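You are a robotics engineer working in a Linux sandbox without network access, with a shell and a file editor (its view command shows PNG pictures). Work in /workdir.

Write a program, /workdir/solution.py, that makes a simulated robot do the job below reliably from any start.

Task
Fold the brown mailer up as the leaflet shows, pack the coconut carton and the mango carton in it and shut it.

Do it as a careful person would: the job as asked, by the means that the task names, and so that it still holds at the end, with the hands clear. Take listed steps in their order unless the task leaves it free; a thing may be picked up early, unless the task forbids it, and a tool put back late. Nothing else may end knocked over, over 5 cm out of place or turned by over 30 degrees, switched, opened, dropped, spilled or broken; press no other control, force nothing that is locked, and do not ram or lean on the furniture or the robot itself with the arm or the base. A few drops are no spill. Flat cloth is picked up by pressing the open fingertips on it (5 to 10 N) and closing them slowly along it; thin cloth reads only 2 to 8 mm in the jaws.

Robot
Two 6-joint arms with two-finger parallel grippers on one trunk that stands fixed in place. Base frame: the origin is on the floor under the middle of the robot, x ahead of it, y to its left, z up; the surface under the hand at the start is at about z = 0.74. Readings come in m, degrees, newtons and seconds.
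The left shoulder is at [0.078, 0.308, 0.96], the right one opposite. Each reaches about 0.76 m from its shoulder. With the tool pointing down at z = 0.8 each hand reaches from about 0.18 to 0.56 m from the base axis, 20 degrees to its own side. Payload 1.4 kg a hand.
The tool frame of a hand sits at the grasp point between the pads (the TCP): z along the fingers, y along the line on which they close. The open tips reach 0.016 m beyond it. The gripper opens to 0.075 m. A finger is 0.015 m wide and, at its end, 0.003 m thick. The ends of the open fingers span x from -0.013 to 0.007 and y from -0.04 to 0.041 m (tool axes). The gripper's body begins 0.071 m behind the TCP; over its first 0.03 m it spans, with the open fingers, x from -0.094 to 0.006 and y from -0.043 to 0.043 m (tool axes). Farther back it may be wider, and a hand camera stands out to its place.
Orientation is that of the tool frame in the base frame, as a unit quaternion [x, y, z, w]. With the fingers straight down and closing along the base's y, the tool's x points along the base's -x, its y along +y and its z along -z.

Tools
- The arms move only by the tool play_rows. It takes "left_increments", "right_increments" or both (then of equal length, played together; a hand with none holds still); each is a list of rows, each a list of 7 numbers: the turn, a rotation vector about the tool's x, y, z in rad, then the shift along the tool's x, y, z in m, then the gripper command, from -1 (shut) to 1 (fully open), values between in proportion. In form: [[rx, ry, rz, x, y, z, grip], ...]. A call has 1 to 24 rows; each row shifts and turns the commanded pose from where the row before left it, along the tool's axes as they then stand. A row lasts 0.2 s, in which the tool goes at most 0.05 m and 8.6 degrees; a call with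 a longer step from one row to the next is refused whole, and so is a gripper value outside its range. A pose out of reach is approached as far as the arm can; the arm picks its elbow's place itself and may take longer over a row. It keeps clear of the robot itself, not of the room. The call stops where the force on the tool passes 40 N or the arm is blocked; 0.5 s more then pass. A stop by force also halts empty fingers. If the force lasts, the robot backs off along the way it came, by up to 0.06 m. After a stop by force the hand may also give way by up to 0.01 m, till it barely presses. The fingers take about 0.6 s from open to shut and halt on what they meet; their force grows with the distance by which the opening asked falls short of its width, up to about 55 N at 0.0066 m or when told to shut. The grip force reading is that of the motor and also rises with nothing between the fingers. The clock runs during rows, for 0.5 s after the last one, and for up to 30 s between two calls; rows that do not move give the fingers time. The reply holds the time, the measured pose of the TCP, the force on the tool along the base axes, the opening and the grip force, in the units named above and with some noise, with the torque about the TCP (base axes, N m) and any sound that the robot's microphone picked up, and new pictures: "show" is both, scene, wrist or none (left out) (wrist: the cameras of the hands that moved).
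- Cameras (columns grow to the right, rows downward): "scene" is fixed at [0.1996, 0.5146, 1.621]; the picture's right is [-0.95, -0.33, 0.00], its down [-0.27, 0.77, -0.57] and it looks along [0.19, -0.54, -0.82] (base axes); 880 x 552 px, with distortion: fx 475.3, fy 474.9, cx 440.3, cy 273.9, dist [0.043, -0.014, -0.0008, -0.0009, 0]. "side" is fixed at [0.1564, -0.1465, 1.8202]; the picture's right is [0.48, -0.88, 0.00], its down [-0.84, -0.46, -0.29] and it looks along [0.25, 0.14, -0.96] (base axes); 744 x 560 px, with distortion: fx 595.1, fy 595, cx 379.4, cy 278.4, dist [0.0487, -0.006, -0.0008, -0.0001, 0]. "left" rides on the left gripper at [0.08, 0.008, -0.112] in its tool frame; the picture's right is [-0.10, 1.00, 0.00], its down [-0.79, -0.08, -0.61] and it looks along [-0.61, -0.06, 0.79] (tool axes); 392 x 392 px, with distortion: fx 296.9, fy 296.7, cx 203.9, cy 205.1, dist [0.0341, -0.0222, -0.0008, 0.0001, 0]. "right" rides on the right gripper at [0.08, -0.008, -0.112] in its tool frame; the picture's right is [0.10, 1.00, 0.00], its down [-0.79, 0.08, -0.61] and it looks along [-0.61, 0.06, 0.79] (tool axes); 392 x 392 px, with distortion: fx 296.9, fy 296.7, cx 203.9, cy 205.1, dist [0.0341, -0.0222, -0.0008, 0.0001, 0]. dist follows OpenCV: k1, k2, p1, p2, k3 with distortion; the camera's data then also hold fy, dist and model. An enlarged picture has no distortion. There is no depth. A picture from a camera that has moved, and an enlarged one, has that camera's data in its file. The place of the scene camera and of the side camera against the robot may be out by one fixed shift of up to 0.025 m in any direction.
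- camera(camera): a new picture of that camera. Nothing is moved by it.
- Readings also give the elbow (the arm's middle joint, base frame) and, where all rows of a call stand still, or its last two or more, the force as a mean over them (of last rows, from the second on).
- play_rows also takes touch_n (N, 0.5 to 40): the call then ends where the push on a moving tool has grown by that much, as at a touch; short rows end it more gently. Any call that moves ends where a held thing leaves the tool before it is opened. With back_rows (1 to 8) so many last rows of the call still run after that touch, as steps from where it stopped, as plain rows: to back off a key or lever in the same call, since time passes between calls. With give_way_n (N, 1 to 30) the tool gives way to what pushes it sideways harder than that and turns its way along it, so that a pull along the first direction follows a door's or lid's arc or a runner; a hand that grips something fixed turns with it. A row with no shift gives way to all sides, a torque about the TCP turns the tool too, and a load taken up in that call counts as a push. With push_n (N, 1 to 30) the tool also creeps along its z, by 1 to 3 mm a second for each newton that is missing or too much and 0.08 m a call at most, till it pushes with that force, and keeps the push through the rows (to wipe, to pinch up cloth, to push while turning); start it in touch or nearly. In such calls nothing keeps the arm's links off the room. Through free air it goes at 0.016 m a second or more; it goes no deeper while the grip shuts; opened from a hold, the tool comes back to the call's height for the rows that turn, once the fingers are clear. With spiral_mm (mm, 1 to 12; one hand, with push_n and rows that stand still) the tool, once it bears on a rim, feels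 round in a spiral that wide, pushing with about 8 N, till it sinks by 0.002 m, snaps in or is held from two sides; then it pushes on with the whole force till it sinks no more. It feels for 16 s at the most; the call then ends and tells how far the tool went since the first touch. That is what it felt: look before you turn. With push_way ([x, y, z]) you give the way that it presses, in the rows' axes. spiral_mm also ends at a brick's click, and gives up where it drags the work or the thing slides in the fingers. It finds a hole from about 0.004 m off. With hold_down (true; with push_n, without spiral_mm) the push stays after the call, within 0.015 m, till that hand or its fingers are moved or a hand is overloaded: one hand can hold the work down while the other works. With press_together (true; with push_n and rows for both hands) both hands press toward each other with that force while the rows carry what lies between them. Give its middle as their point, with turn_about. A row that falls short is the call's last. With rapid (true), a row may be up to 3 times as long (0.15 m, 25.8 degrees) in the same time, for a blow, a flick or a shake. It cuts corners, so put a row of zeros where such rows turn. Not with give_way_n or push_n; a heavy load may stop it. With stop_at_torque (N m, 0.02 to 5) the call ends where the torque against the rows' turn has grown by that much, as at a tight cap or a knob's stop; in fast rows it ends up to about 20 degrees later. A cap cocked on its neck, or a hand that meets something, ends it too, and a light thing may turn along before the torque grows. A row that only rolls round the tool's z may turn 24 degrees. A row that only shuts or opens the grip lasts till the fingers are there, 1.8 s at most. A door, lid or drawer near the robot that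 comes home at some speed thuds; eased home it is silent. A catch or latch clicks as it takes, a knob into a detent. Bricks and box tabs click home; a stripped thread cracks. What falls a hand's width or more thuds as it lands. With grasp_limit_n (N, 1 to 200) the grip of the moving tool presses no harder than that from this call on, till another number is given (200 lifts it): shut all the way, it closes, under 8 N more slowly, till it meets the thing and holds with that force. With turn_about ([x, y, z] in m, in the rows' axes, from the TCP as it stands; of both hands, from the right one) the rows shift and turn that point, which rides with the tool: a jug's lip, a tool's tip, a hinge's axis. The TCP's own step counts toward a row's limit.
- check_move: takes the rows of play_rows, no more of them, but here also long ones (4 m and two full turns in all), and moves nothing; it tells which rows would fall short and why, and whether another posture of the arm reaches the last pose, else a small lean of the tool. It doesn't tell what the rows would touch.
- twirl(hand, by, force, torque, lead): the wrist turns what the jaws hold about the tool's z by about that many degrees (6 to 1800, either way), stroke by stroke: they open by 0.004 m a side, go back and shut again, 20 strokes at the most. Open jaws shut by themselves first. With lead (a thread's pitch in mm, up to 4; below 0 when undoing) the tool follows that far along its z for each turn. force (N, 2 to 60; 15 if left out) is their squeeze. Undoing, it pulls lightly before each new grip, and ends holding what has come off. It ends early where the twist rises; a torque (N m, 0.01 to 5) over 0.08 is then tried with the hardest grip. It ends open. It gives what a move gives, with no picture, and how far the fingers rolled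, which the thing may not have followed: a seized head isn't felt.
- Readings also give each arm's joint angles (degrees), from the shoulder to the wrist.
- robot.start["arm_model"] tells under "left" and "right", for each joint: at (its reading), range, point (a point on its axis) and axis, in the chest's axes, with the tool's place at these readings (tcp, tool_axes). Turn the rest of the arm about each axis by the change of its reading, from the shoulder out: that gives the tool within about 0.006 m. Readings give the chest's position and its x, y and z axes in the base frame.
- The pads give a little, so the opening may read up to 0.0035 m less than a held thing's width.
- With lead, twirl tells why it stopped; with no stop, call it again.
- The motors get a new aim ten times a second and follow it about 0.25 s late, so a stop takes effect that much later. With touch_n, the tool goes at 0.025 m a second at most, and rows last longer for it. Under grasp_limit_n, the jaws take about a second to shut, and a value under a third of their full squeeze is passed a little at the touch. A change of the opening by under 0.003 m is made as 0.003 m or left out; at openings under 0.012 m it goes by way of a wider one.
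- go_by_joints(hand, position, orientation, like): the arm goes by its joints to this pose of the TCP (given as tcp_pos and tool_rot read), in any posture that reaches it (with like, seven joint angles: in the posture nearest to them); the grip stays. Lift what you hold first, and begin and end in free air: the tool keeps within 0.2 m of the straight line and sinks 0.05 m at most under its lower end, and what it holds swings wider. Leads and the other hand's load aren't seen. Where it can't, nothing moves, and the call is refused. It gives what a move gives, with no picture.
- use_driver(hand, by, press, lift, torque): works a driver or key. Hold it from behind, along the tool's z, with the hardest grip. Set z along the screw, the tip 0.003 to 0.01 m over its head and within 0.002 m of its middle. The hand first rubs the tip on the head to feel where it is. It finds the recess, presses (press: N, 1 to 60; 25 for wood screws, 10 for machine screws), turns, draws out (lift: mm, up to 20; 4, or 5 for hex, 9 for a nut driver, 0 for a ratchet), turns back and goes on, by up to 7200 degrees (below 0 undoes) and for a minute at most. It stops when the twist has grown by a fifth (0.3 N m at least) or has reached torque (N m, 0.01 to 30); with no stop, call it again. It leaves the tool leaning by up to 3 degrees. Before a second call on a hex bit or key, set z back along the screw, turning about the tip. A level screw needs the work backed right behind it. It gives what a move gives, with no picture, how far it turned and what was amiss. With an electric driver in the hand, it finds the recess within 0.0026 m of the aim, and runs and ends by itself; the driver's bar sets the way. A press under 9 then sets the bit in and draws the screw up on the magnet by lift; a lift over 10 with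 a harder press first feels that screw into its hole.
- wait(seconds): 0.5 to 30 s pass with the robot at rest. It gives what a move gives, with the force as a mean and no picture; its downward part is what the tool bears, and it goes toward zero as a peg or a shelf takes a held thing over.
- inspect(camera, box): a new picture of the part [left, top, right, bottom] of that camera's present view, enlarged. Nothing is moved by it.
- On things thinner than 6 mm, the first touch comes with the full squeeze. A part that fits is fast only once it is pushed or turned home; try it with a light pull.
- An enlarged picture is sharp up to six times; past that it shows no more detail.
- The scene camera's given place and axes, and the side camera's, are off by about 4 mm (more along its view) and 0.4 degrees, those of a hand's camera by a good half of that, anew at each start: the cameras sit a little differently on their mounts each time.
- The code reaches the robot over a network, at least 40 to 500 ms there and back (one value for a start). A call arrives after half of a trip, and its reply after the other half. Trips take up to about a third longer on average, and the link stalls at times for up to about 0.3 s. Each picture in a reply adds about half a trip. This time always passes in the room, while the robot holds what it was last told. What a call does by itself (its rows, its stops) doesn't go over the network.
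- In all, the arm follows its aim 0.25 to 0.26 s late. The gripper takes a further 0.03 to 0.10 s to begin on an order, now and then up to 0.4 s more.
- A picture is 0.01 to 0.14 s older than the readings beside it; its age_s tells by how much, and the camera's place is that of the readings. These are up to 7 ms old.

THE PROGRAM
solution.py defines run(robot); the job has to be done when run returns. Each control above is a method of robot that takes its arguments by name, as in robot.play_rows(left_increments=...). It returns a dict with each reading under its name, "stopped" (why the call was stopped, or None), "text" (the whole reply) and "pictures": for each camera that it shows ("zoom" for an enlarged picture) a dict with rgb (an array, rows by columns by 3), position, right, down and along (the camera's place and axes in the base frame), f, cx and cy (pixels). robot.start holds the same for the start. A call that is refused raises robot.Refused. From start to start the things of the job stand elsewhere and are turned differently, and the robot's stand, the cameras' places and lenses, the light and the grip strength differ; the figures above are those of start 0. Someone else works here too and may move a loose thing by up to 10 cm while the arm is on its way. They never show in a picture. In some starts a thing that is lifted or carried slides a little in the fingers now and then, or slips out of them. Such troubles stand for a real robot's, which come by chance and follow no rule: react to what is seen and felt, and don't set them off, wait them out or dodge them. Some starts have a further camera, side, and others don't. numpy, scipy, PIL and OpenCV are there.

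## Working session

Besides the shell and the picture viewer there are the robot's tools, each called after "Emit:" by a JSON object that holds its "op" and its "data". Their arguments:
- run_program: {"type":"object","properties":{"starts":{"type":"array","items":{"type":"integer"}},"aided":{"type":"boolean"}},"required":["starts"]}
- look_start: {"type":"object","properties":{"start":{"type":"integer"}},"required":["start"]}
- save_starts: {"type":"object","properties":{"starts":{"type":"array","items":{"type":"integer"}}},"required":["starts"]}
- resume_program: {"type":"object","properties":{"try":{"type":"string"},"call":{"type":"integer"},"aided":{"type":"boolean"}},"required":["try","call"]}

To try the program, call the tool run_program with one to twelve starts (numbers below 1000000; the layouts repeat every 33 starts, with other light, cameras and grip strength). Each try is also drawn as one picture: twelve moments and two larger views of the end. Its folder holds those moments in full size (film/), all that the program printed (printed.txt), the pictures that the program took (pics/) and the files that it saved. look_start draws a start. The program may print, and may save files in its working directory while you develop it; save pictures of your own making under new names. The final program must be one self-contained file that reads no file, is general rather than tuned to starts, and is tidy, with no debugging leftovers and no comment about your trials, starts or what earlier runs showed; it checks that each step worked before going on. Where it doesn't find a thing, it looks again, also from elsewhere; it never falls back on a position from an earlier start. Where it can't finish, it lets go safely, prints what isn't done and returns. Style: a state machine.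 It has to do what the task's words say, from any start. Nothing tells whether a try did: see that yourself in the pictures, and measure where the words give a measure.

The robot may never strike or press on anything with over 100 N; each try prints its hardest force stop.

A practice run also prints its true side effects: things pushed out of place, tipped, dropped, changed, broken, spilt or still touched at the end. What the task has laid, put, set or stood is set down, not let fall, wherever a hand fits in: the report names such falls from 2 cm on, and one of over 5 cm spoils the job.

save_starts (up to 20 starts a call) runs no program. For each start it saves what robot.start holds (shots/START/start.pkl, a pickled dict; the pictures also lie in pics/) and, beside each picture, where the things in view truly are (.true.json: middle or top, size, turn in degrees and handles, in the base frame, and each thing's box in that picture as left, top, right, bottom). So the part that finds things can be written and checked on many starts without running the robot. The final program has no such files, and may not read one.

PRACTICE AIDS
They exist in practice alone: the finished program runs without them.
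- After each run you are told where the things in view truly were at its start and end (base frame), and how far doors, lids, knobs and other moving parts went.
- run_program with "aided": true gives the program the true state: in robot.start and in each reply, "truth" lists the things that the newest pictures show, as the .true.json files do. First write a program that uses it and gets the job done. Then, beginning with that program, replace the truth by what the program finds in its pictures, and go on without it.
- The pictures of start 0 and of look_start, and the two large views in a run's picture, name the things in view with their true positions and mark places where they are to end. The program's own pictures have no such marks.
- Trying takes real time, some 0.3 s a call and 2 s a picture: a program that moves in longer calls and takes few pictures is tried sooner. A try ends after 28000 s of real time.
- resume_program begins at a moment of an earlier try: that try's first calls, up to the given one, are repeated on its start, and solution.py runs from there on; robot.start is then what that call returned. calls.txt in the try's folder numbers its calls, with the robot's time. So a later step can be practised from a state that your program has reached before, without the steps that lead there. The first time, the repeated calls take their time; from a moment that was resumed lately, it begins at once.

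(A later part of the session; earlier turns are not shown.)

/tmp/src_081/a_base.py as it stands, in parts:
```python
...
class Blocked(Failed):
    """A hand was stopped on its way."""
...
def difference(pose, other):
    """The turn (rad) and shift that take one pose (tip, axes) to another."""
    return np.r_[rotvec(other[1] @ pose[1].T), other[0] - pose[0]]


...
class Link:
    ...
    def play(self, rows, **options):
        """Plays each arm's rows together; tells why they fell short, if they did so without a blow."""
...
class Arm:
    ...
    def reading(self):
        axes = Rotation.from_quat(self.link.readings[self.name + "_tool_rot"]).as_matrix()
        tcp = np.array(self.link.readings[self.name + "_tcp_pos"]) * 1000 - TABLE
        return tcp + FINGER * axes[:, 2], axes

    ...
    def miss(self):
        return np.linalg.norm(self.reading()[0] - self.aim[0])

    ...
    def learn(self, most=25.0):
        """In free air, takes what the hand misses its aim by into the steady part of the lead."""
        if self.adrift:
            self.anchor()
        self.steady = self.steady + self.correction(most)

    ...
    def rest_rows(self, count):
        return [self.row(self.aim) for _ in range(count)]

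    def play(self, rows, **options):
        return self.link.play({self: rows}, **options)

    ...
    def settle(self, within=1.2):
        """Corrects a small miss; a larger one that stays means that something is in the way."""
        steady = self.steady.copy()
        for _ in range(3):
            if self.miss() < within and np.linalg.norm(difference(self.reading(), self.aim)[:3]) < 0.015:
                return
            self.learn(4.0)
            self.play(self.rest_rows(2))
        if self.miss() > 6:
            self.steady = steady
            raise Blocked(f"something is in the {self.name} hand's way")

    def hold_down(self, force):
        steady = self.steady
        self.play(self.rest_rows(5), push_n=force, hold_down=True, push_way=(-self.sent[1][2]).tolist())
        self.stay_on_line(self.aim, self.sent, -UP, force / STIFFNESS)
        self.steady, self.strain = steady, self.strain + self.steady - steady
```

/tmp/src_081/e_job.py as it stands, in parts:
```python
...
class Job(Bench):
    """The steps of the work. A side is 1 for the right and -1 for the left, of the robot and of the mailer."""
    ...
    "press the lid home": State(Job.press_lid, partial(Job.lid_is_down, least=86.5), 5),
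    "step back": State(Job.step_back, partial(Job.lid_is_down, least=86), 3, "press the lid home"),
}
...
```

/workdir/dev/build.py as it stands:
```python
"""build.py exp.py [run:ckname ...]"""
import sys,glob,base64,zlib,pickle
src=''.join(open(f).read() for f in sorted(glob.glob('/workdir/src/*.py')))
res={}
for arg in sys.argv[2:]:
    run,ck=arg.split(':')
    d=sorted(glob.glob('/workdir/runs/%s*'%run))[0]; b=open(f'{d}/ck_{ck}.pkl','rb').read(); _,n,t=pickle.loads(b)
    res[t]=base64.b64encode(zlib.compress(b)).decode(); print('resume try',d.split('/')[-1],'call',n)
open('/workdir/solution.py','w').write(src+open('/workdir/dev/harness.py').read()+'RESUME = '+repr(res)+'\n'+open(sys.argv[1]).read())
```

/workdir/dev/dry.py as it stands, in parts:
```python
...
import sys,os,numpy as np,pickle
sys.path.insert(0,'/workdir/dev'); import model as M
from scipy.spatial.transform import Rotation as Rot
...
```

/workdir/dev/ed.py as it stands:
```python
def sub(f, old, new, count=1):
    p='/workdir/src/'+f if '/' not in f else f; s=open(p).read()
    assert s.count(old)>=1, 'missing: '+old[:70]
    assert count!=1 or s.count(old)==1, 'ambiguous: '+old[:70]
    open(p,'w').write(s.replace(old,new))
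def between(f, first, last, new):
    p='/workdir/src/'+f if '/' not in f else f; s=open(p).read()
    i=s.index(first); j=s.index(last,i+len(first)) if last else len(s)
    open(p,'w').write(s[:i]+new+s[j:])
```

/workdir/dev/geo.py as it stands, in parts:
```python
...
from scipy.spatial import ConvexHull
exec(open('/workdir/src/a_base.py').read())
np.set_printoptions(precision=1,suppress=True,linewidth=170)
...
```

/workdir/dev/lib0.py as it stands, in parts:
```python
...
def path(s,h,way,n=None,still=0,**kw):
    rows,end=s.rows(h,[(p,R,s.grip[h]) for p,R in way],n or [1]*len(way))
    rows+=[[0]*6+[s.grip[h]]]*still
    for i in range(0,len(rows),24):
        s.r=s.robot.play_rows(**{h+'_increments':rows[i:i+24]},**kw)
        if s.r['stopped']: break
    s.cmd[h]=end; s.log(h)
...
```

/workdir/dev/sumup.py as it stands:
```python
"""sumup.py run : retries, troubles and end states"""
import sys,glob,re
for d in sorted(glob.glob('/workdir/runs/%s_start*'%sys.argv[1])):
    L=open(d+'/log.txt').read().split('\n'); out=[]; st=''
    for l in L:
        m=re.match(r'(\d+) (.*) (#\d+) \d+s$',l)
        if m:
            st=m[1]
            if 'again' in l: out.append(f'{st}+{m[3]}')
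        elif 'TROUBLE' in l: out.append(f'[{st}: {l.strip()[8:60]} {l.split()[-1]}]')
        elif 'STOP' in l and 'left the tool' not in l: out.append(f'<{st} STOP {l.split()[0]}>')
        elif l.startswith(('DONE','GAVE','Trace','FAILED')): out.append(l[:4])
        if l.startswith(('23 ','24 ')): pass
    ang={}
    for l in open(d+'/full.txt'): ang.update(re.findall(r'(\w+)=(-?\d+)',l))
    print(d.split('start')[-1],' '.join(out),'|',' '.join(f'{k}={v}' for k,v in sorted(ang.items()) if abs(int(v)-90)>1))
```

View /workdir/runs/081_start21/film.png

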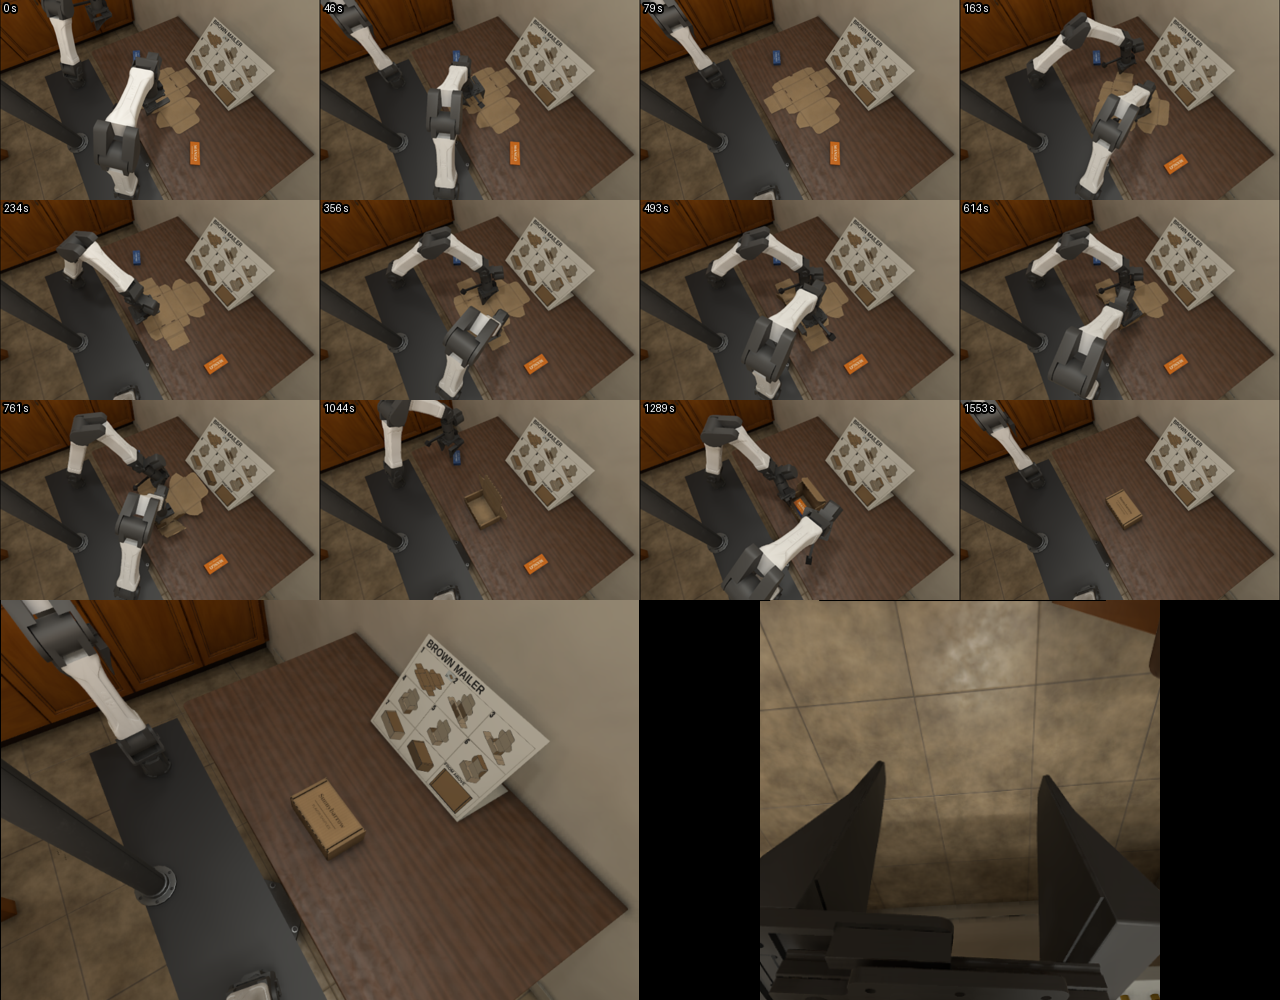

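```bash
cd /workdir; cat > /tmp/p.py <<'E'
import sys; sys.path.insert(0,'/workdir/dev')
from ed import *
between('a_base.py','''        steady = self.steady.copy()
        for _ in range(3):''','''    def hold_down''','''        steady, least = self.steady.copy(), self.miss()
        for _ in range(3):
            if self.miss() < within and np.linalg.norm(difference(self.reading(), self.aim)[:3]) < 0.015:
                return
            self.learn(4.0)
            self.play(self.rest_rows(2))
            least = min(least, self.miss())
        if self.miss() > 6 and least > 4:
            self.steady = steady
            raise Blocked(f"something is in the {self.name} hand's way")

''')
sub('e_job.py','partial(Job.lid_is_down, least=86), 3,','partial(Job.lid_is_down, least=84.5), 4,')
E
python /tmp/p.py; python dev/build.py /tmp/none.py; python dev/dry.py | tail -3 | cut -c1-200; cp -r src /tmp/src_082
```

```text
GAVE UP

calls 479 time 1091
```

Emit:
{"op": "run_program", "data": {"starts": [12,22,23,24,25,26,27,28,29,30,31,32], "aided": true}}

```text
start 12: the program ran to its end; ended at 1472 s after 675 calls; force stops 0; side effects: none; picture: runs/082_start12/film.png
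truly, at the start (base frame, m): brown mailer middle [0.41, 0.107, 0.741], turned -118.0 degrees; coconut carton middle [0.473, 0.44, 0.75], turned -79.0 degrees; brown mailer inside top [0.414, 0.105, 0.743], turned -118.0 degrees; mango carton middle [0.486, -0.258, 0.75], turned -156.0 degrees; brown mailer left front ear middle [0.388, 0.249, 0.741], turned to -0.0 degrees (shut 90.0, open 0.0); brown mailer left inner wall middle [0.501, 0.278, 0.741], turned to 0.0 degrees (shut 90.0, open 0.0); brown mailer left wall top middle [0.485, 0.248, 0.741], turned to 0.0 degrees (shut 90.0, open 0.0); brown mailer right inner wall middle [0.319, -0.065, 0.741], turned to 0.0 degrees (shut 90.0, open 0.0)
truly, at the end (base frame, m): brown mailer middle [0.406, 0.023, 0.741], turned -91.0 degrees; coconut carton middle [0.397, 0.018, 0.753], turned 85.0 degrees; brown mailer inside top [0.41, 0.023, 0.743], turned -91.0 degrees; mango carton middle [0.403, 0.025, 0.774], turned -90.0 degrees
truly, parts that move: brown mailer left front ear turns from 90 (shut) to 0 (open) degrees: -0 at the start, -38.4 to 153.6 on the way, 89.5 at the end; brown mailer left inner wall turns from 90 (shut) to 0 (open) degrees: 0 at the start, 0 to 100.6 on the way, 89 at the end; brown mailer left wall top turns from 90 (shut) to 0 (open) degrees: 0 at the start, -0.1 to 99 on the way, 90.4 at the end; brown mailer right inner wall turns from 90 (shut) to 0 (open) degrees: 0 at the start, 0 to 108.9 on the way, 90.8 at the end; brown mailer left outer wall turns from 90 (shut) to 0 (open) degrees: -0 at the start, -0.1 to 90.4 on the way, 89.6 at the end; brown mailer front wall turns from 90 (shut) to 0 (open) degrees: 0 at the start, 0 to 149.4 on the way, 89.3 at the end;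 brown mailer left back ear turns from 90 (shut) to 0 (open) degrees: 0 at the start, 0 to 150.3 on the way, 89.5 at the end; brown mailer back wall turns from 90 (shut) to 0 (open) degrees: -0 at the start, -0 to 91.2 on the way, 91 at the end

start 22: the program ran to its end; ended at 1560 s after 802 calls; force stops 0; side effects: none; picture: runs/082_start22/film.png
truly, at the start (base frame, m): brown mailer middle [0.429, -0.141, 0.741], turned -90.0 degrees; coconut carton middle [0.544, 0.231, 0.75], turned -156.0 degrees; brown mailer inside top [0.433, -0.141, 0.743], turned -90.0 degrees; mango carton middle [0.567, -0.379, 0.75], turned -150.0 degrees; brown mailer right inner wall middle [0.43, -0.336, 0.741], turned to 0.0 degrees (shut 90.0, open 0.0); brown mailer right front ear middle [0.343, -0.256, 0.741], turned to -0.0 degrees (shut 90.0, open 0.0); brown mailer right wall top middle [0.43, -0.301, 0.741], turned to 0.0 degrees (shut 90.0, open 0.0); brown mailer right outer wall middle [0.43, -0.266, 0.741], turned to -0.0 degrees (shut 90.0, open 0.0)
truly, at the end (base frame, m): brown mailer middle [0.399, -0.004, 0.741], turned -88.0 degrees; coconut carton middle [0.394, -0.002, 0.753], turned 91.0 degrees; brown mailer inside top [0.403, -0.004, 0.743], turned -88.0 degrees; mango carton middle [0.389, -0.008, 0.774], turned -85.0 degrees
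truly, parts that move: brown mailer right inner wall turns from 90 (shut) to 0 (open) degrees: 0 at the start, 0 to 109.7 on the way, 91.5 at the end; brown mailer right front ear turns from 90 (shut) to 0 (open) degrees: -0 at the start, -39.7 to 148.4 on the way, 89.5 at the end; brown mailer right wall top turns from 90 (shut) to 0 (open) degrees: 0 at the start, -0.1 to 98.4 on the way, 87.9 at the end; brown mailer right outer wall turns from 90 (shut) to 0 (open) degrees: -0 at the start, -0 to 90.4 on the way, 89.6 at the end; brown mailer left inner wall turns from 90 (shut) to 0 (open) degrees: 0 at the start, 0 to 109.7 on the way, 89.3 at the end; brown mailer left wall top turns from 90 (shut) to 0 (open) degrees: 0 at the start, -0.1 to 98 on the way, 90.1 at the end; brown mailer left outer wall turns from 90 (shut) to 0 (open) degrees: -0 at the start, -0 to 90.4 on the way, 89.6 at the end; brown mailer left back ear turns from 90 (shut) to 0 (open) degrees: 0 at the start, 0 to 149 on the way, 89.5 at the end

start 23: the program ran to its end; ended at 1576 s after 704 calls; force stops 1, the hardest at 40 N; side effects: none; picture: runs/082_start23/film.png
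truly, at the start (base frame, m): brown mailer middle [0.399, -0.023, 0.741], turned -154.0 degrees; coconut carton middle [0.286, 0.298, 0.75], turned -48.0 degrees; brown mailer inside top [0.401, -0.027, 0.743], turned -154.0 degrees; mango carton middle [0.293, -0.361, 0.75], turned -118.0 degrees; brown mailer right back ear middle [0.334, -0.152, 0.741], turned to 0.0 degrees (shut 90.0, open 0.0); brown mailer right lid wing middle [0.381, -0.227, 0.741], turned to 0.0 degrees (shut 90.0, open 0.0); brown mailer back wall middle [0.438, -0.103, 0.741], turned to -0.0 degrees (shut 90.0, open 0.0); brown mailer lid middle [0.476, -0.18, 0.741], turned to -0.0 degrees (shut 90.0, open 0.0); brown mailer right outer wall middle [0.287, -0.078, 0.741], turned to -0.0 degrees (shut 90.0, open 0.0); brown mailer right wall top middle [0.256, -0.093, 0.741], turned to -0.0 degrees (shut 90.0, open 0.0); brown mailer right inner wall middle [0.225, -0.108, 0.741], turned to 0.0 degrees (shut 90.0, open 0.0); brown mailer tuck flap middle [0.512, -0.255, 0.741], turned to -0.0 degrees (shut 90.0, open 0.0); brown mailer right front ear middle [0.258, 0.004, 0.741], turned to -0.0 degrees (shut 90.0, open 0.0); brown mailer front wall middle [0.361, 0.055, 0.741], turned to 0.0 degrees (shut 90.0, open 0.0); brown mailer left lid wing middle [0.571, -0.135, 0.741], turned to 0.0 degrees (shut 90.0, open 0.0); brown mailer left back ear middle [0.541, -0.051, 0.741], turned to 0.0 degrees (shut 90.0, open 0.0)
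truly, at the end (base frame, m): brown mailer middle [0.402, 0.012, 0.741], turned -87.0 degrees; coconut carton middle [0.396, 0.017, 0.753], turned -91.0 degrees; brown mailer inside top [0.406, 0.013, 0.743], turned -87.0 degrees; mango carton middle [0.396, 0.015, 0.774], turned -85.0 degrees
truly, parts that move: brown mailer right back ear turns from 90 (shut) to 0 (open) degrees: 0 at the start, 0 to 151.4 on the way, 89.5 at the end; brown mailer right lid wing turns from 90 (shut) to 0 (open) degrees: 0 at the start, 0 to 156.8 on the way, 92.8 at the end; brown mailer back wall turns from 90 (shut) to 0 (open) degrees: -0 at the start, -0 to 91.2 on the way, 91 at the end; brown mailer lid turns from 90 (shut) to 0 (open) degrees: -0 at the start, -19.1 to 89.6 on the way, 89.5 at the end; brown mailer right outer wall turns from 90 (shut) to 0 (open) degrees: -0 at the start, -0.2 to 90.4 on the way, 89.6 at the end; brown mailer right wall top turns from 90 (shut) to 0 (open) degrees: -0 at the start, -0.1 to 98.3 on the way, 89.5 at the end; brown mailer right inner wall turns from 90 (shut) to 0 (open) degrees: 0 at the start, 0 to 100.9 on the way, 89.9 at the end; brown mailer tuck flap turns from 90 (shut) to 0 (open) degrees: -0 at the start, -0.8 to 121.3 on the way, 90.1 at the end

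start 24: the program ran to its end; ended at 1419 s after 651 calls; force stops 0; side effects: none; picture: runs/082_start24/film.png
truly, at the start (base frame, m): brown mailer middle [0.435, -0.103, 0.741], turned -103.0 degrees; coconut carton middle [0.568, 0.305, 0.75], turned -93.0 degrees; brown mailer inside top [0.439, -0.104, 0.743], turned -103.0 degrees; mango carton middle [0.524, -0.441, 0.75], turned -131.0 degrees; brown mailer right outer wall middle [0.406, -0.224, 0.741], turned to -0.0 degrees (shut 90.0, open 0.0); brown mailer right wall top middle [0.398, -0.258, 0.741], turned to 0.0 degrees (shut 90.0, open 0.0); brown mailer right front ear middle [0.324, -0.194, 0.741], turned to -0.0 degrees (shut 90.0, open 0.0); brown mailer right inner wall middle [0.39, -0.292, 0.741], turned to 0.0 degrees (shut 90.0, open 0.0); brown mailer right back ear middle [0.493, -0.235, 0.741], turned to 0.0 degrees (shut 90.0, open 0.0); brown mailer front wall middle [0.35, -0.082, 0.741], turned to 0.0 degrees (shut 90.0, open 0.0); brown mailer back wall middle [0.521, -0.123, 0.741], turned to -0.0 degrees (shut 90.0, open 0.0); brown mailer right lid wing middle [0.581, -0.246, 0.741], turned to 0.0 degrees (shut 90.0, open 0.0); brown mailer lid middle [0.605, -0.143, 0.741], turned to -0.0 degrees (shut 90.0, open 0.0); brown mailer left front ear middle [0.377, 0.029, 0.741], turned to -0.0 degrees (shut 90.0, open 0.0); brown mailer left outer wall middle [0.464, 0.019, 0.741], turned to -0.0 degrees (shut 90.0, open 0.0); brown mailer left back ear middle [0.546, -0.011, 0.741], turned to 0.0 degrees (shut 90.0, open 0.0)
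truly, at the end (base frame, m): brown mailer middle [0.399, 0.003, 0.741], turned -88.0 degrees; coconut carton middle [0.391, 0.007, 0.753], turned -92.0 degrees; brown mailer inside top [0.403, 0.004, 0.743], turned -88.0 degrees; mango carton middle [0.395, 0.007, 0.774], turned -86.0 degrees
truly, parts that move: brown mailer right outer wall turns from 90 (shut) to 0 (open) degrees: -0 at the start, -0 to 90.4 on the way, 89.6 at the end; brown mailer right wall top turns from 90 (shut) to 0 (open) degrees: 0 at the start, -0.1 to 98.6 on the way, 90.4 at the end; brown mailer right front ear turns from 90 (shut) to 0 (open) degrees: -0 at the start, -46.9 to 152 on the way, 89.5 at the end; brown mailer right inner wall turns from 90 (shut) to 0 (open) degrees: 0 at the start, 0 to 109.3 on the way, 89 at the end; brown mailer right back ear turns from 90 (shut) to 0 (open) degrees: 0 at the start, 0 to 152.5 on the way, 89.5 at the end; brown mailer front wall turns from 90 (shut) to 0 (open) degrees: 0 at the start, 0 to 151.5 on the way, 89.3 at the end; brown mailer back wall turns from 90 (shut) to 0 (open) degrees: -0 at the start, -0 to 91.2 on the way, 91 at the end; brown mailer right lid wing turns from 90 (shut) to 0 (open) degrees: 0 at the start, 0 to 156.4 on the way, 92.5 at the end

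start 25: the program ran to its end; ended at 1522 s after 735 calls; force stops 0; side effects: none; picture: runs/082_start25/film.png
truly, at the start (base frame, m): brown mailer middle [0.442, -0.074, 0.741], turned 70.0 degrees; coconut carton middle [0.413, 0.221, 0.75], turned 62.0 degrees; brown mailer inside top [0.438, -0.073, 0.743], turned 70.0 degrees; mango carton middle [0.452, -0.395, 0.75], turned 154.0 degrees; brown mailer left inner wall middle [0.376, -0.257, 0.741], turned to 0.0 degrees (shut 90.0, open 0.0); brown mailer left wall top middle [0.388, -0.225, 0.741], turned to 0.0 degrees (shut 90.0, open 0.0); brown mailer right lid wing middle [0.313, 0.084, 0.741], turned to 0.0 degrees (shut 90.0, open 0.0); brown mailer left outer wall middle [0.4, -0.192, 0.741], turned to -0.0 degrees (shut 90.0, open 0.0)
truly, at the end (base frame, m): brown mailer middle [0.403, -0.007, 0.741], turned -87.0 degrees; coconut carton middle [0.398, -0.004, 0.753], turned -89.0 degrees; brown mailer inside top [0.407, -0.007, 0.743], turned -87.0 degrees; mango carton middle [0.395, -0.003, 0.774], turned -83.0 degrees
truly, parts that move: brown mailer left inner wall turns from 90 (shut) to 0 (open) degrees: 0 at the start, 0 to 108.8 on the way, 90.8 at the end; brown mailer left wall top turns from 90 (shut) to 0 (open) degrees: 0 at the start, -0.1 to 98.2 on the way, 88.5 at the end; brown mailer right lid wing turns from 90 (shut) to 0 (open) degrees: 0 at the start, 0 to 156.7 on the way, 92.6 at the end; brown mailer left outer wall turns from 90 (shut) to 0 (open) degrees: -0 at the start, -0 to 90.4 on the way, 89.6 at the end; brown mailer right inner wall turns from 90 (shut) to 0 (open) degrees: 0 at the start, 0 to 101.1 on the way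, 89.1 at the end; brown mailer right wall top turns from 90 (shut) to 0 (open) degrees: 0 at the start, -0.1 to 98.7 on the way, 90.2 at the end; brown mailer right back ear turns from 90 (shut) to 0 (open) degrees: 0 at the start, 0 to 152.2 on the way, 89.5 at the end; brown mailer right outer wall turns from 90 (shut) to 0 (open) degrees: -0 at the start, -0 to 90.4 on the way, 89.6 at the end

start 26: the program ran to its end; ended at 1648 s after 808 calls; force stops 0; side effects: none; picture: runs/082_start26/film.png
truly, at the start (base frame, m): brown mailer middle [0.353, -0.034, 0.741], turned -70.0 degrees; coconut carton middle [0.593, 0.159, 0.75], turned 150.0 degrees; brown mailer inside top [0.356, -0.032, 0.743], turned -70.0 degrees; mango carton middle [0.605, -0.284, 0.75], turned 143.0 degrees; brown mailer left inner wall middle [0.286, 0.149, 0.741], turned to 0.0 degrees (shut 90.0, open 0.0); brown mailer right front ear middle [0.311, -0.171, 0.741], turned to -0.0 degrees (shut 90.0, open 0.0); brown mailer right inner wall middle [0.419, -0.216, 0.741], turned to 0.0 degrees (shut 90.0, open 0.0); brown mailer left wall top middle [0.298, 0.116, 0.741], turned to 0.0 degrees (shut 90.0, open 0.0); brown mailer right wall top middle [0.408, -0.184, 0.741], turned to 0.0 degrees (shut 90.0, open 0.0); brown mailer right outer wall middle [0.396, -0.151, 0.741], turned to -0.0 degrees (shut 90.0, open 0.0); brown mailer left back ear middle [0.394, 0.104, 0.741], turned to 0.0 degrees (shut 90.0, open 0.0); brown mailer left outer wall middle [0.31, 0.084, 0.741], turned to -0.0 degrees (shut 90.0, open 0.0)
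truly, at the end (base frame, m): brown mailer middle [0.369, -0.012, 0.741], turned -88.0 degrees; coconut carton middle [0.365, -0.004, 0.753], turned 90.0 degrees; brown mailer inside top [0.373, -0.012, 0.743], turned -88.0 degrees; mango carton middle [0.364, -0.012, 0.774], turned 94.0 degrees
truly, parts that move: brown mailer left inner wall turns from 90 (shut) to 0 (open) degrees: 0 at the start, 0 to 109.6 on the way, 89.2 at the end; brown mailer right front ear turns from 90 (shut) to 0 (open) degrees: -0 at the start, -49.6 to 150.7 on the way, 89.5 at the end; brown mailer right inner wall turns from 90 (shut) to 0 (open) degrees: 0 at the start, 0 to 104.7 on the way, 89 at the end; brown mailer left wall top turns from 90 (shut) to 0 (open) degrees: 0 at the start, -0.1 to 98.9 on the way, 90.2 at the end; brown mailer right wall top turns from 90 (shut) to 0 (open) degrees: 0 at the start, -0.1 to 98.8 on the way, 90.4 at the end; brown mailer right outer wall turns from 90 (shut) to 0 (open) degrees: -0 at the start, -0 to 90.4 on the way, 89.6 at the end; brown mailer left back ear turns from 90 (shut) to 0 (open) degrees: 0 at the start, 0 to 147.3 on the way, 89.5 at the end; brown mailer left outer wall turns from 90 (shut) to 0 (open) degrees: -0 at the start, -0 to 90.4 on the way, 89.6 at the end

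start 27: the program ran to its end; ended at 1484 s after 732 calls; force stops 0; side effects: none; picture: runs/082_start27/film.png
truly, at the start (base frame, m): brown mailer middle [0.391, 0.014, 0.741], turned -106.0 degrees; coconut carton middle [0.404, 0.347, 0.75], turned -43.0 degrees; brown mailer inside top [0.395, 0.013, 0.743], turned -106.0 degrees; mango carton middle [0.472, -0.351, 0.75], turned 148.0 degrees; brown mailer right wall top middle [0.348, -0.14, 0.741], turned to 0.0 degrees (shut 90.0, open 0.0); brown mailer right outer wall middle [0.358, -0.107, 0.741], turned to -0.0 degrees (shut 90.0, open 0.0); brown mailer right inner wall middle [0.339, -0.173, 0.741], turned to 0.0 degrees (shut 90.0, open 0.0); brown mailer right front ear middle [0.277, -0.074, 0.741], turned to -0.0 degrees (shut 90.0, open 0.0); brown mailer left front ear middle [0.339, 0.148, 0.741], turned to -0.0 degrees (shut 90.0, open 0.0); brown mailer right back ear middle [0.444, -0.12, 0.741], turned to 0.0 degrees (shut 90.0, open 0.0); brown mailer front wall middle [0.307, 0.037, 0.741], turned to 0.0 degrees (shut 90.0, open 0.0); brown mailer left outer wall middle [0.425, 0.134, 0.741], turned to -0.0 degrees (shut 90.0, open 0.0); brown mailer left wall top middle [0.434, 0.168, 0.741], turned to 0.0 degrees (shut 90.0, open 0.0); brown mailer left inner wall middle [0.444, 0.201, 0.741], turned to 0.0 degrees (shut 90.0, open 0.0); brown mailer back wall middle [0.476, -0.01, 0.741], turned to -0.0 degrees (shut 90.0, open 0.0); brown mailer right lid wing middle [0.531, -0.135, 0.741], turned to 0.0 degrees (shut 90.0, open 0.0)
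truly, at the end (base frame, m): brown mailer middle [0.396, 0.001, 0.741], turned -90.0 degrees; coconut carton middle [0.388, 0.002, 0.753], turned -93.0 degrees; brown mailer inside top [0.4, 0.001, 0.743], turned -90.0 degrees; mango carton middle [0.392, 0.002, 0.774], turned -89.0 degrees
truly, parts that move: brown mailer right wall top turns from 90 (shut) to 0 (open) degrees: 0 at the start, -3 to 81.5 on the way, 77.9 at the end; brown mailer right outer wall turns from 90 (shut) to 0 (open) degrees: -0 at the start, -0 to 90.5 on the way, 89.7 at the end; brown mailer right inner wall turns from 90 (shut) to 0 (open) degrees: 0 at the start, 0 to 133.1 on the way, 101.3 at the end; brown mailer right front ear turns from 90 (shut) to 0 (open) degrees: -0 at the start, -38.1 to 152.6 on the way, 89.5 at the end; brown mailer left front ear turns from 90 (shut) to 0 (open) degrees: -0 at the start, -37.7 to 149.8 on the way, 89.5 at the end; brown mailer right back ear turns from 90 (shut) to 0 (open) degrees: 0 at the start, 0 to 150.1 on the way, 89.5 at the end; brown mailer front wall turns from 90 (shut) to 0 (open) degrees: 0 at the start, 0 to 149.3 on the way, 89.3 at the end; brown mailer left outer wall turns from 90 (shut) to 0 (open) degrees: -0 at the start, -0 to 90.4 on the way, 89.6 at the end

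start 28: the program ran to its end; ended at 1507 s after 714 calls; force stops 0; side effects: none; picture: runs/082_start28/film.png
truly, at the start (base frame, m): brown mailer middle [0.379, 0.0, 0.741], turned 139.0 degrees; coconut carton middle [0.505, 0.393, 0.75], turned -143.0 degrees; brown mailer inside top [0.376, -0.003, 0.743], turned 139.0 degrees; mango carton middle [0.468, -0.224, 0.75], turned 41.0 degrees; brown mailer left lid wing middle [0.342, -0.2, 0.741], turned to 0.0 degrees (shut 90.0, open 0.0); brown mailer tuck flap middle [0.209, -0.193, 0.741], turned to -0.0 degrees (shut 90.0, open 0.0); brown mailer lid middle [0.264, -0.131, 0.741], turned to -0.0 degrees (shut 90.0, open 0.0); brown mailer left back ear middle [0.408, -0.141, 0.741], turned to 0.0 degrees (shut 90.0, open 0.0)
truly, at the end (base frame, m): brown mailer middle [0.375, -0.001, 0.741], turned -88.0 degrees; coconut carton middle [0.37, -0.001, 0.753], turned 90.0 degrees; brown mailer inside top [0.379, -0.001, 0.743], turned -88.0 degrees; mango carton middle [0.369, -0.004, 0.774], turned 94.0 degrees
truly, parts that move: brown mailer left lid wing turns from 90 (shut) to 0 (open) degrees: 0 at the start, 0 to 156.8 on the way, 92.7 at the end; brown mailer tuck flap turns from 90 (shut) to 0 (open) degrees: -0 at the start, -0.9 to 120.8 on the way, 89.7 at the end; brown mailer lid turns from 90 (shut) to 0 (open) degrees: -0 at the start, -20.4 to 89.9 on the way, 89.9 at the end; brown mailer left back ear turns from 90 (shut) to 0 (open) degrees: 0 at the start, 0 to 151.6 on the way, 89.5 at the end; brown mailer right front ear turns from 90 (shut) to 0 (open) degrees: -0 at the start, -44.8 to 154.6 on the way, 89.5 at the end; brown mailer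 front wall turns from 90 (shut) to 0 (open) degrees: 0 at the start, -0.1 to 150.9 on the way, 89.3 at the end; brown mailer right outer wall turns from 90 (shut) to 0 (open) degrees: -0 at the start, -0 to 90.4 on the way, 89.6 at the end; brown mailer right wall top turns from 90 (shut) to 0 (open) degrees: 0 at the start, -0.1 to 99.3 on the way, 84.7 at the end

start 29: the program ran to its end; ended at 1651 s after 739 calls; force stops 0; side effects: none; picture: runs/082_start29/film.png
truly, at the start (base frame, m): brown mailer middle [0.543, 0.105, 0.741], turned 43.0 degrees; coconut carton middle [0.61, 0.518, 0.75], turned 11.0 degrees; brown mailer inside top [0.541, 0.108, 0.743], turned 43.0 degrees; mango carton middle [0.597, -0.094, 0.75], turned -158.0 degrees; brown mailer tuck flap middle [0.369, 0.295, 0.741], turned to -0.0 degrees (shut 90.0, open 0.0); brown mailer lid middle [0.425, 0.234, 0.741], turned to -0.0 degrees (shut 90.0, open 0.0); brown mailer right lid wing middle [0.502, 0.305, 0.741], turned to 0.0 degrees (shut 90.0, open 0.0)
truly, at the end (base frame, m): brown mailer middle [0.396, -0.002, 0.741], turned -89.0 degrees; coconut carton middle [0.39, -0.002, 0.753], turned -91.0 degrees; brown mailer inside top [0.4, -0.002, 0.743], turned -89.0 degrees; mango carton middle [0.392, 0.0, 0.774], turned -87.0 degrees
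truly, parts that move: brown mailer tuck flap turns from 90 (shut) to 0 (open) degrees: -0 at the start, -0.6 to 120.1 on the way, 90.6 at the end; brown mailer lid turns from 90 (shut) to 0 (open) degrees: -0 at the start, -19.9 to 89.1 on the way, 89 at the end; brown mailer right lid wing turns from 90 (shut) to 0 (open) degrees: 0 at the start, 0 to 157.4 on the way, 93.1 at the end; brown mailer back wall turns from 90 (shut) to 0 (open) degrees: -0 at the start, -0 to 91.2 on the way, 91 at the end; brown mailer left lid wing turns from 90 (shut) to 0 (open) degrees: 0 at the start, 0 to 155.3 on the way, 91.8 at the end; brown mailer right back ear turns from 90 (shut) to 0 (open) degrees: 0 at the start, 0 to 152 on the way, 89.5 at the end; brown mailer left back ear turns from 90 (shut) to 0 (open) degrees: 0 at the start, 0 to 150.7 on the way, 89.5 at the end; brown mailer right outer wall turns from 90 (shut) to 0 (open) degrees: -0 at the start, -0 to 90.4 on the way, 89.6 at the end

start 30: the program ran to its end; ended at 1506 s after 749 calls; force stops 0; side effects: none; picture: runs/082_start30/film.png
truly, at the start (base frame, m): brown mailer middle [0.491, 0.062, 0.741], turned 98.0 degrees; coconut carton middle [0.545, 0.341, 0.75], turned -139.0 degrees; brown mailer inside top [0.487, 0.062, 0.743], turned 98.0 degrees; mango carton middle [0.483, -0.339, 0.75], turned -59.0 degrees; brown mailer left lid wing middle [0.333, -0.067, 0.741], turned to 0.0 degrees (shut 90.0, open 0.0); brown mailer left back ear middle [0.422, -0.064, 0.741], turned to 0.0 degrees (shut 90.0, open 0.0); brown mailer lid middle [0.318, 0.037, 0.741], turned to -0.0 degrees (shut 90.0, open 0.0); brown mailer tuck flap middle [0.236, 0.024,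 0.741], turned to -0.0 degrees (shut 90.0, open 0.0); brown mailer back wall middle [0.404, 0.049, 0.741], turned to -0.0 degrees (shut 90.0, open 0.0); brown mailer left outer wall middle [0.509, -0.061, 0.741], turned to -0.0 degrees (shut 90.0, open 0.0); brown mailer left wall top middle [0.514, -0.096, 0.741], turned to 0.0 degrees (shut 90.0, open 0.0); brown mailer left inner wall middle [0.519, -0.13, 0.741], turned to 0.0 degrees (shut 90.0, open 0.0); brown mailer right lid wing middle [0.302, 0.141, 0.741], turned to 0.0 degrees (shut 90.0, open 0.0); brown mailer right back ear middle [0.388, 0.163, 0.741], turned to 0.0 degrees (shut 90.0, open 0.0); brown mailer left front ear middle [0.593, -0.039, 0.741], turned to -0.0 degrees (shut 90.0, open 0.0); brown mailer front wall middle [0.578, 0.075, 0.741], turned to 0.0 degrees (shut 90.0, open 0.0)
truly, at the end (base frame, m): brown mailer middle [0.383, 0.0, 0.741], turned -89.0 degrees; coconut carton middle [0.377, 0.005, 0.753], turned 88.0 degrees; brown mailer inside top [0.387, 0.0, 0.743], turned -89.0 degrees; mango carton middle [0.38, 0.005, 0.774], turned 93.0 degrees
truly, parts that move: brown mailer left lid wing turns from 90 (shut) to 0 (open) degrees: 0 at the start, 0 to 159.7 on the way, 94.3 at the end; brown mailer left back ear turns from 90 (shut) to 0 (open) degrees: 0 at the start, 0 to 151.8 on the way, 89.5 at the end; brown mailer lid turns from 90 (shut) to 0 (open) degrees: -0 at the start, -19.7 to 90.6 on the way, 90.5 at the end; brown mailer tuck flap turns from 90 (shut) to 0 (open) degrees: -0 at the start, -0.6 to 124.1 on the way, 89.1 at the end; brown mailer back wall turns from 90 (shut) to 0 (open) degrees: -0 at the start, -0 to 91.2 on the way, 91.1 at the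 end; brown mailer left outer wall turns from 90 (shut) to 0 (open) degrees: -0 at the start, -0 to 90.4 on the way, 89.6 at the end; brown mailer left wall top turns from 90 (shut) to 0 (open) degrees: 0 at the start, -0.1 to 98.2 on the way, 89.3 at the end; brown mailer left inner wall turns from 90 (shut) to 0 (open) degrees: 0 at the start, 0 to 108.8 on the way, 90.1 at the end

start 31: the program ran to its end; ended at 1658 s after 861 calls; force stops 1, the hardest at 40 N; side effects: none; picture: runs/082_start31/film.png
truly, at the start (base frame, m): brown mailer middle [0.518, -0.111, 0.741], turned 113.0 degrees; coconut carton middle [0.409, 0.196, 0.75], turned 2.0 degrees; brown mailer inside top [0.515, -0.112, 0.743], turned 113.0 degrees; mango carton middle [0.509, -0.38, 0.75], turned -157.0 degrees; brown mailer left lid wing middle [0.398, -0.275, 0.741], turned to 0.0 degrees (shut 90.0, open 0.0); brown mailer tuck flap middle [0.281, -0.21, 0.741], turned to -0.0 degrees (shut 90.0, open 0.0); brown mailer left back ear middle [0.483, -0.25, 0.741], turned to 0.0 degrees (shut 90.0, open 0.0); brown mailer lid middle [0.358, -0.178, 0.741], turned to -0.0 degrees (shut 90.0, open 0.0)
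truly, at the end (base frame, m): brown mailer middle [0.405, 0.003, 0.741], turned -88.0 degrees; coconut carton middle [0.398, 0.006, 0.753], turned -91.0 degrees; brown mailer inside top [0.409, 0.003, 0.743], turned -88.0 degrees; mango carton middle [0.397, 0.004, 0.774], turned -85.0 degrees
truly, parts that move: brown mailer left lid wing turns from 90 (shut) to 0 (open) degrees: 0 at the start, 0 to 157.5 on the way, 93 at the end; brown mailer tuck flap turns from 90 (shut) to 0 (open) degrees: -0 at the start, -0.3 to 121.5 on the way, 90.4 at the end; brown mailer left back ear turns from 90 (shut) to 0 (open) degrees: 0 at the start, 0 to 150.3 on the way, 89.5 at the end; brown mailer lid turns from 90 (shut) to 0 (open) degrees: -0 at the start, -20.7 to 89.3 on the way, 89.2 at the end; brown mailer right inner wall turns from 90 (shut) to 0 (open) degrees: 0 at the start, 0 to 102 on the way, 89 at the end; brown mailer right wall top turns from 90 (shut) to 0 (open) degrees: 0 at the start, -0.1 to 98.7 on the way, 90.3 at the end; brown mailer right outer wall turns from 90 (shut) to 0 (open) degrees: -0 at the start, -2.6 to 90.4 on the way, 89.6 at the end; brown mailer right front ear turns from 90 (shut) to 0 (open) degrees: -0 at the start, -60 to 151.7 on the way, 89.5 at the end

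start 32: the program ran to its end; ended at 1484 s after 669 calls; force stops 0; side effects: none; picture: runs/082_start32/film.png
truly, at the start (base frame, m): brown mailer middle [0.347, -0.007, 0.741], turned -97.0 degrees; coconut carton middle [0.411, 0.362, 0.75], turned -127.0 degrees; brown mailer inside top [0.351, -0.007, 0.743], turned -97.0 degrees; mango carton middle [0.432, -0.413, 0.75], turned 156.0 degrees; brown mailer left inner wall middle [0.369, 0.186, 0.741], turned to 0.0 degrees (shut 90.0, open 0.0); brown mailer left wall top middle [0.365, 0.152, 0.741], turned to 0.0 degrees (shut 90.0, open 0.0); brown mailer right inner wall middle [0.325, -0.2, 0.741], turned to 0.0 degrees (shut 90.0, open 0.0); brown mailer right wall top middle [0.329, -0.166, 0.741], turned to 0.0 degrees (shut 90.0, open 0.0); brown mailer left outer wall middle [0.361, 0.117, 0.741], turned to -0.0 degrees (shut 90.0, open 0.0); brown mailer right outer wall middle [0.333, -0.131, 0.741], turned to -0.0 degrees (shut 90.0, open 0.0); brown mailer right back ear middle [0.42, -0.131, 0.741], turned to 0.0 degrees (shut 90.0, open 0.0); brown mailer left front ear middle [0.274, 0.117, 0.741], turned to -0.0 degrees (shut 90.0, open 0.0); brown mailer left back ear middle [0.446, 0.097, 0.741], turned to 0.0 degrees (shut 90.0, open 0.0); brown mailer right front ear middle [0.248, -0.111, 0.741], turned to -0.0 degrees (shut 90.0, open 0.0); brown mailer right lid wing middle [0.509, -0.131, 0.741], turned to 0.0 degrees (shut 90.0, open 0.0); brown mailer back wall middle [0.435, -0.017, 0.741], turned to -0.0 degrees (shut 90.0, open 0.0)
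truly, at the end (base frame, m): brown mailer middle [0.412, -0.002, 0.741], turned -88.0 degrees; coconut carton middle [0.405, -0.004, 0.753], turned 90.0 degrees; brown mailer inside top [0.416, -0.001, 0.743], turned -88.0 degrees; mango carton middle [0.404, 0.003, 0.774], turned -85.0 degrees
truly, parts that move: brown mailer left inner wall turns from 90 (shut) to 0 (open) degrees: 0 at the start, 0 to 101.3 on the way, 89.2 at the end; brown mailer left wall top turns from 90 (shut) to 0 (open) degrees: 0 at the start, -0.1 to 98.5 on the way, 90.1 at the end; brown mailer right inner wall turns from 90 (shut) to 0 (open) degrees: 0 at the start, 0 to 109 on the way, 89.9 at the end; brown mailer right wall top turns from 90 (shut) to 0 (open) degrees: 0 at the start, -0.1 to 98.2 on the way, 89.4 at the end; brown mailer left outer wall turns from 90 (shut) to 0 (open) degrees: -0 at the start, -0 to 90.4 on the way, 89.6 at the end; brown mailer right outer wall turns from 90 (shut) to 0 (open) degrees: -0 at the start, -0 to 90.4 on the way, 89.6 at the end; brown mailer right back ear turns from 90 (shut) to 0 (open) degrees: 0 at the start, 0 to 149.5 on the way, 89.5 at the end; brown mailer left front ear turns from 90 (shut) to 0 (open) degrees: -0 at the start, -44.4 to 153.5 on the way, 89.5 at the end
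```

```bash
cd /workdir; python dev/sumup.py 082
```

```text
12 [1: the mango carton isn't in the hand #43 #43] 1+#46 DONE | topR=88 wR=93
22 23+#668 23+#695 23+#743 [23: None #789 #789] GAVE | inR=92 lid=88 topR=88 tuck=92 wL=92 wR=93
23 <5 STOP #189> [5: stopped in row 8 (left hand): the force on the tool  #189] 5+#203 DONE | wL=92 wR=93
24 DONE | wL=93 wR=92
25 23+#683 DONE | topL=88 wL=92 wR=93
26 [19: the mango carton isn't in the hand #538 #538] 19+#550 24+#721 25+#750 24+#759 24+#785 25+#796 DONE | wL=92
27 9+#267 23+#681 DONE | inR=101 lid=88 topR=78 wL=92 wR=93
28 DONE | inR=95 topL=88 topR=85 wL=93 wR=92
29 [19: the mango carton isn't in the hand #562 #562] 19+#572 DONE | wL=92 wR=93
30 DONE | wL=94 wR=93
31 [1: the coconut carton isn't in the hand #44 #44] 1+#46 [1: the coconut carton isn't in the hand #57 #57] 1+#59 <5 STOP #267> [5: stopped in row 3 (left hand): the force on the tool  #267] 5+#281 [19: the mango carton isn't in the hand #677 #677] 19+#689 DONE | wL=93 wR=94
32 DONE | wL=93 wR=94
```

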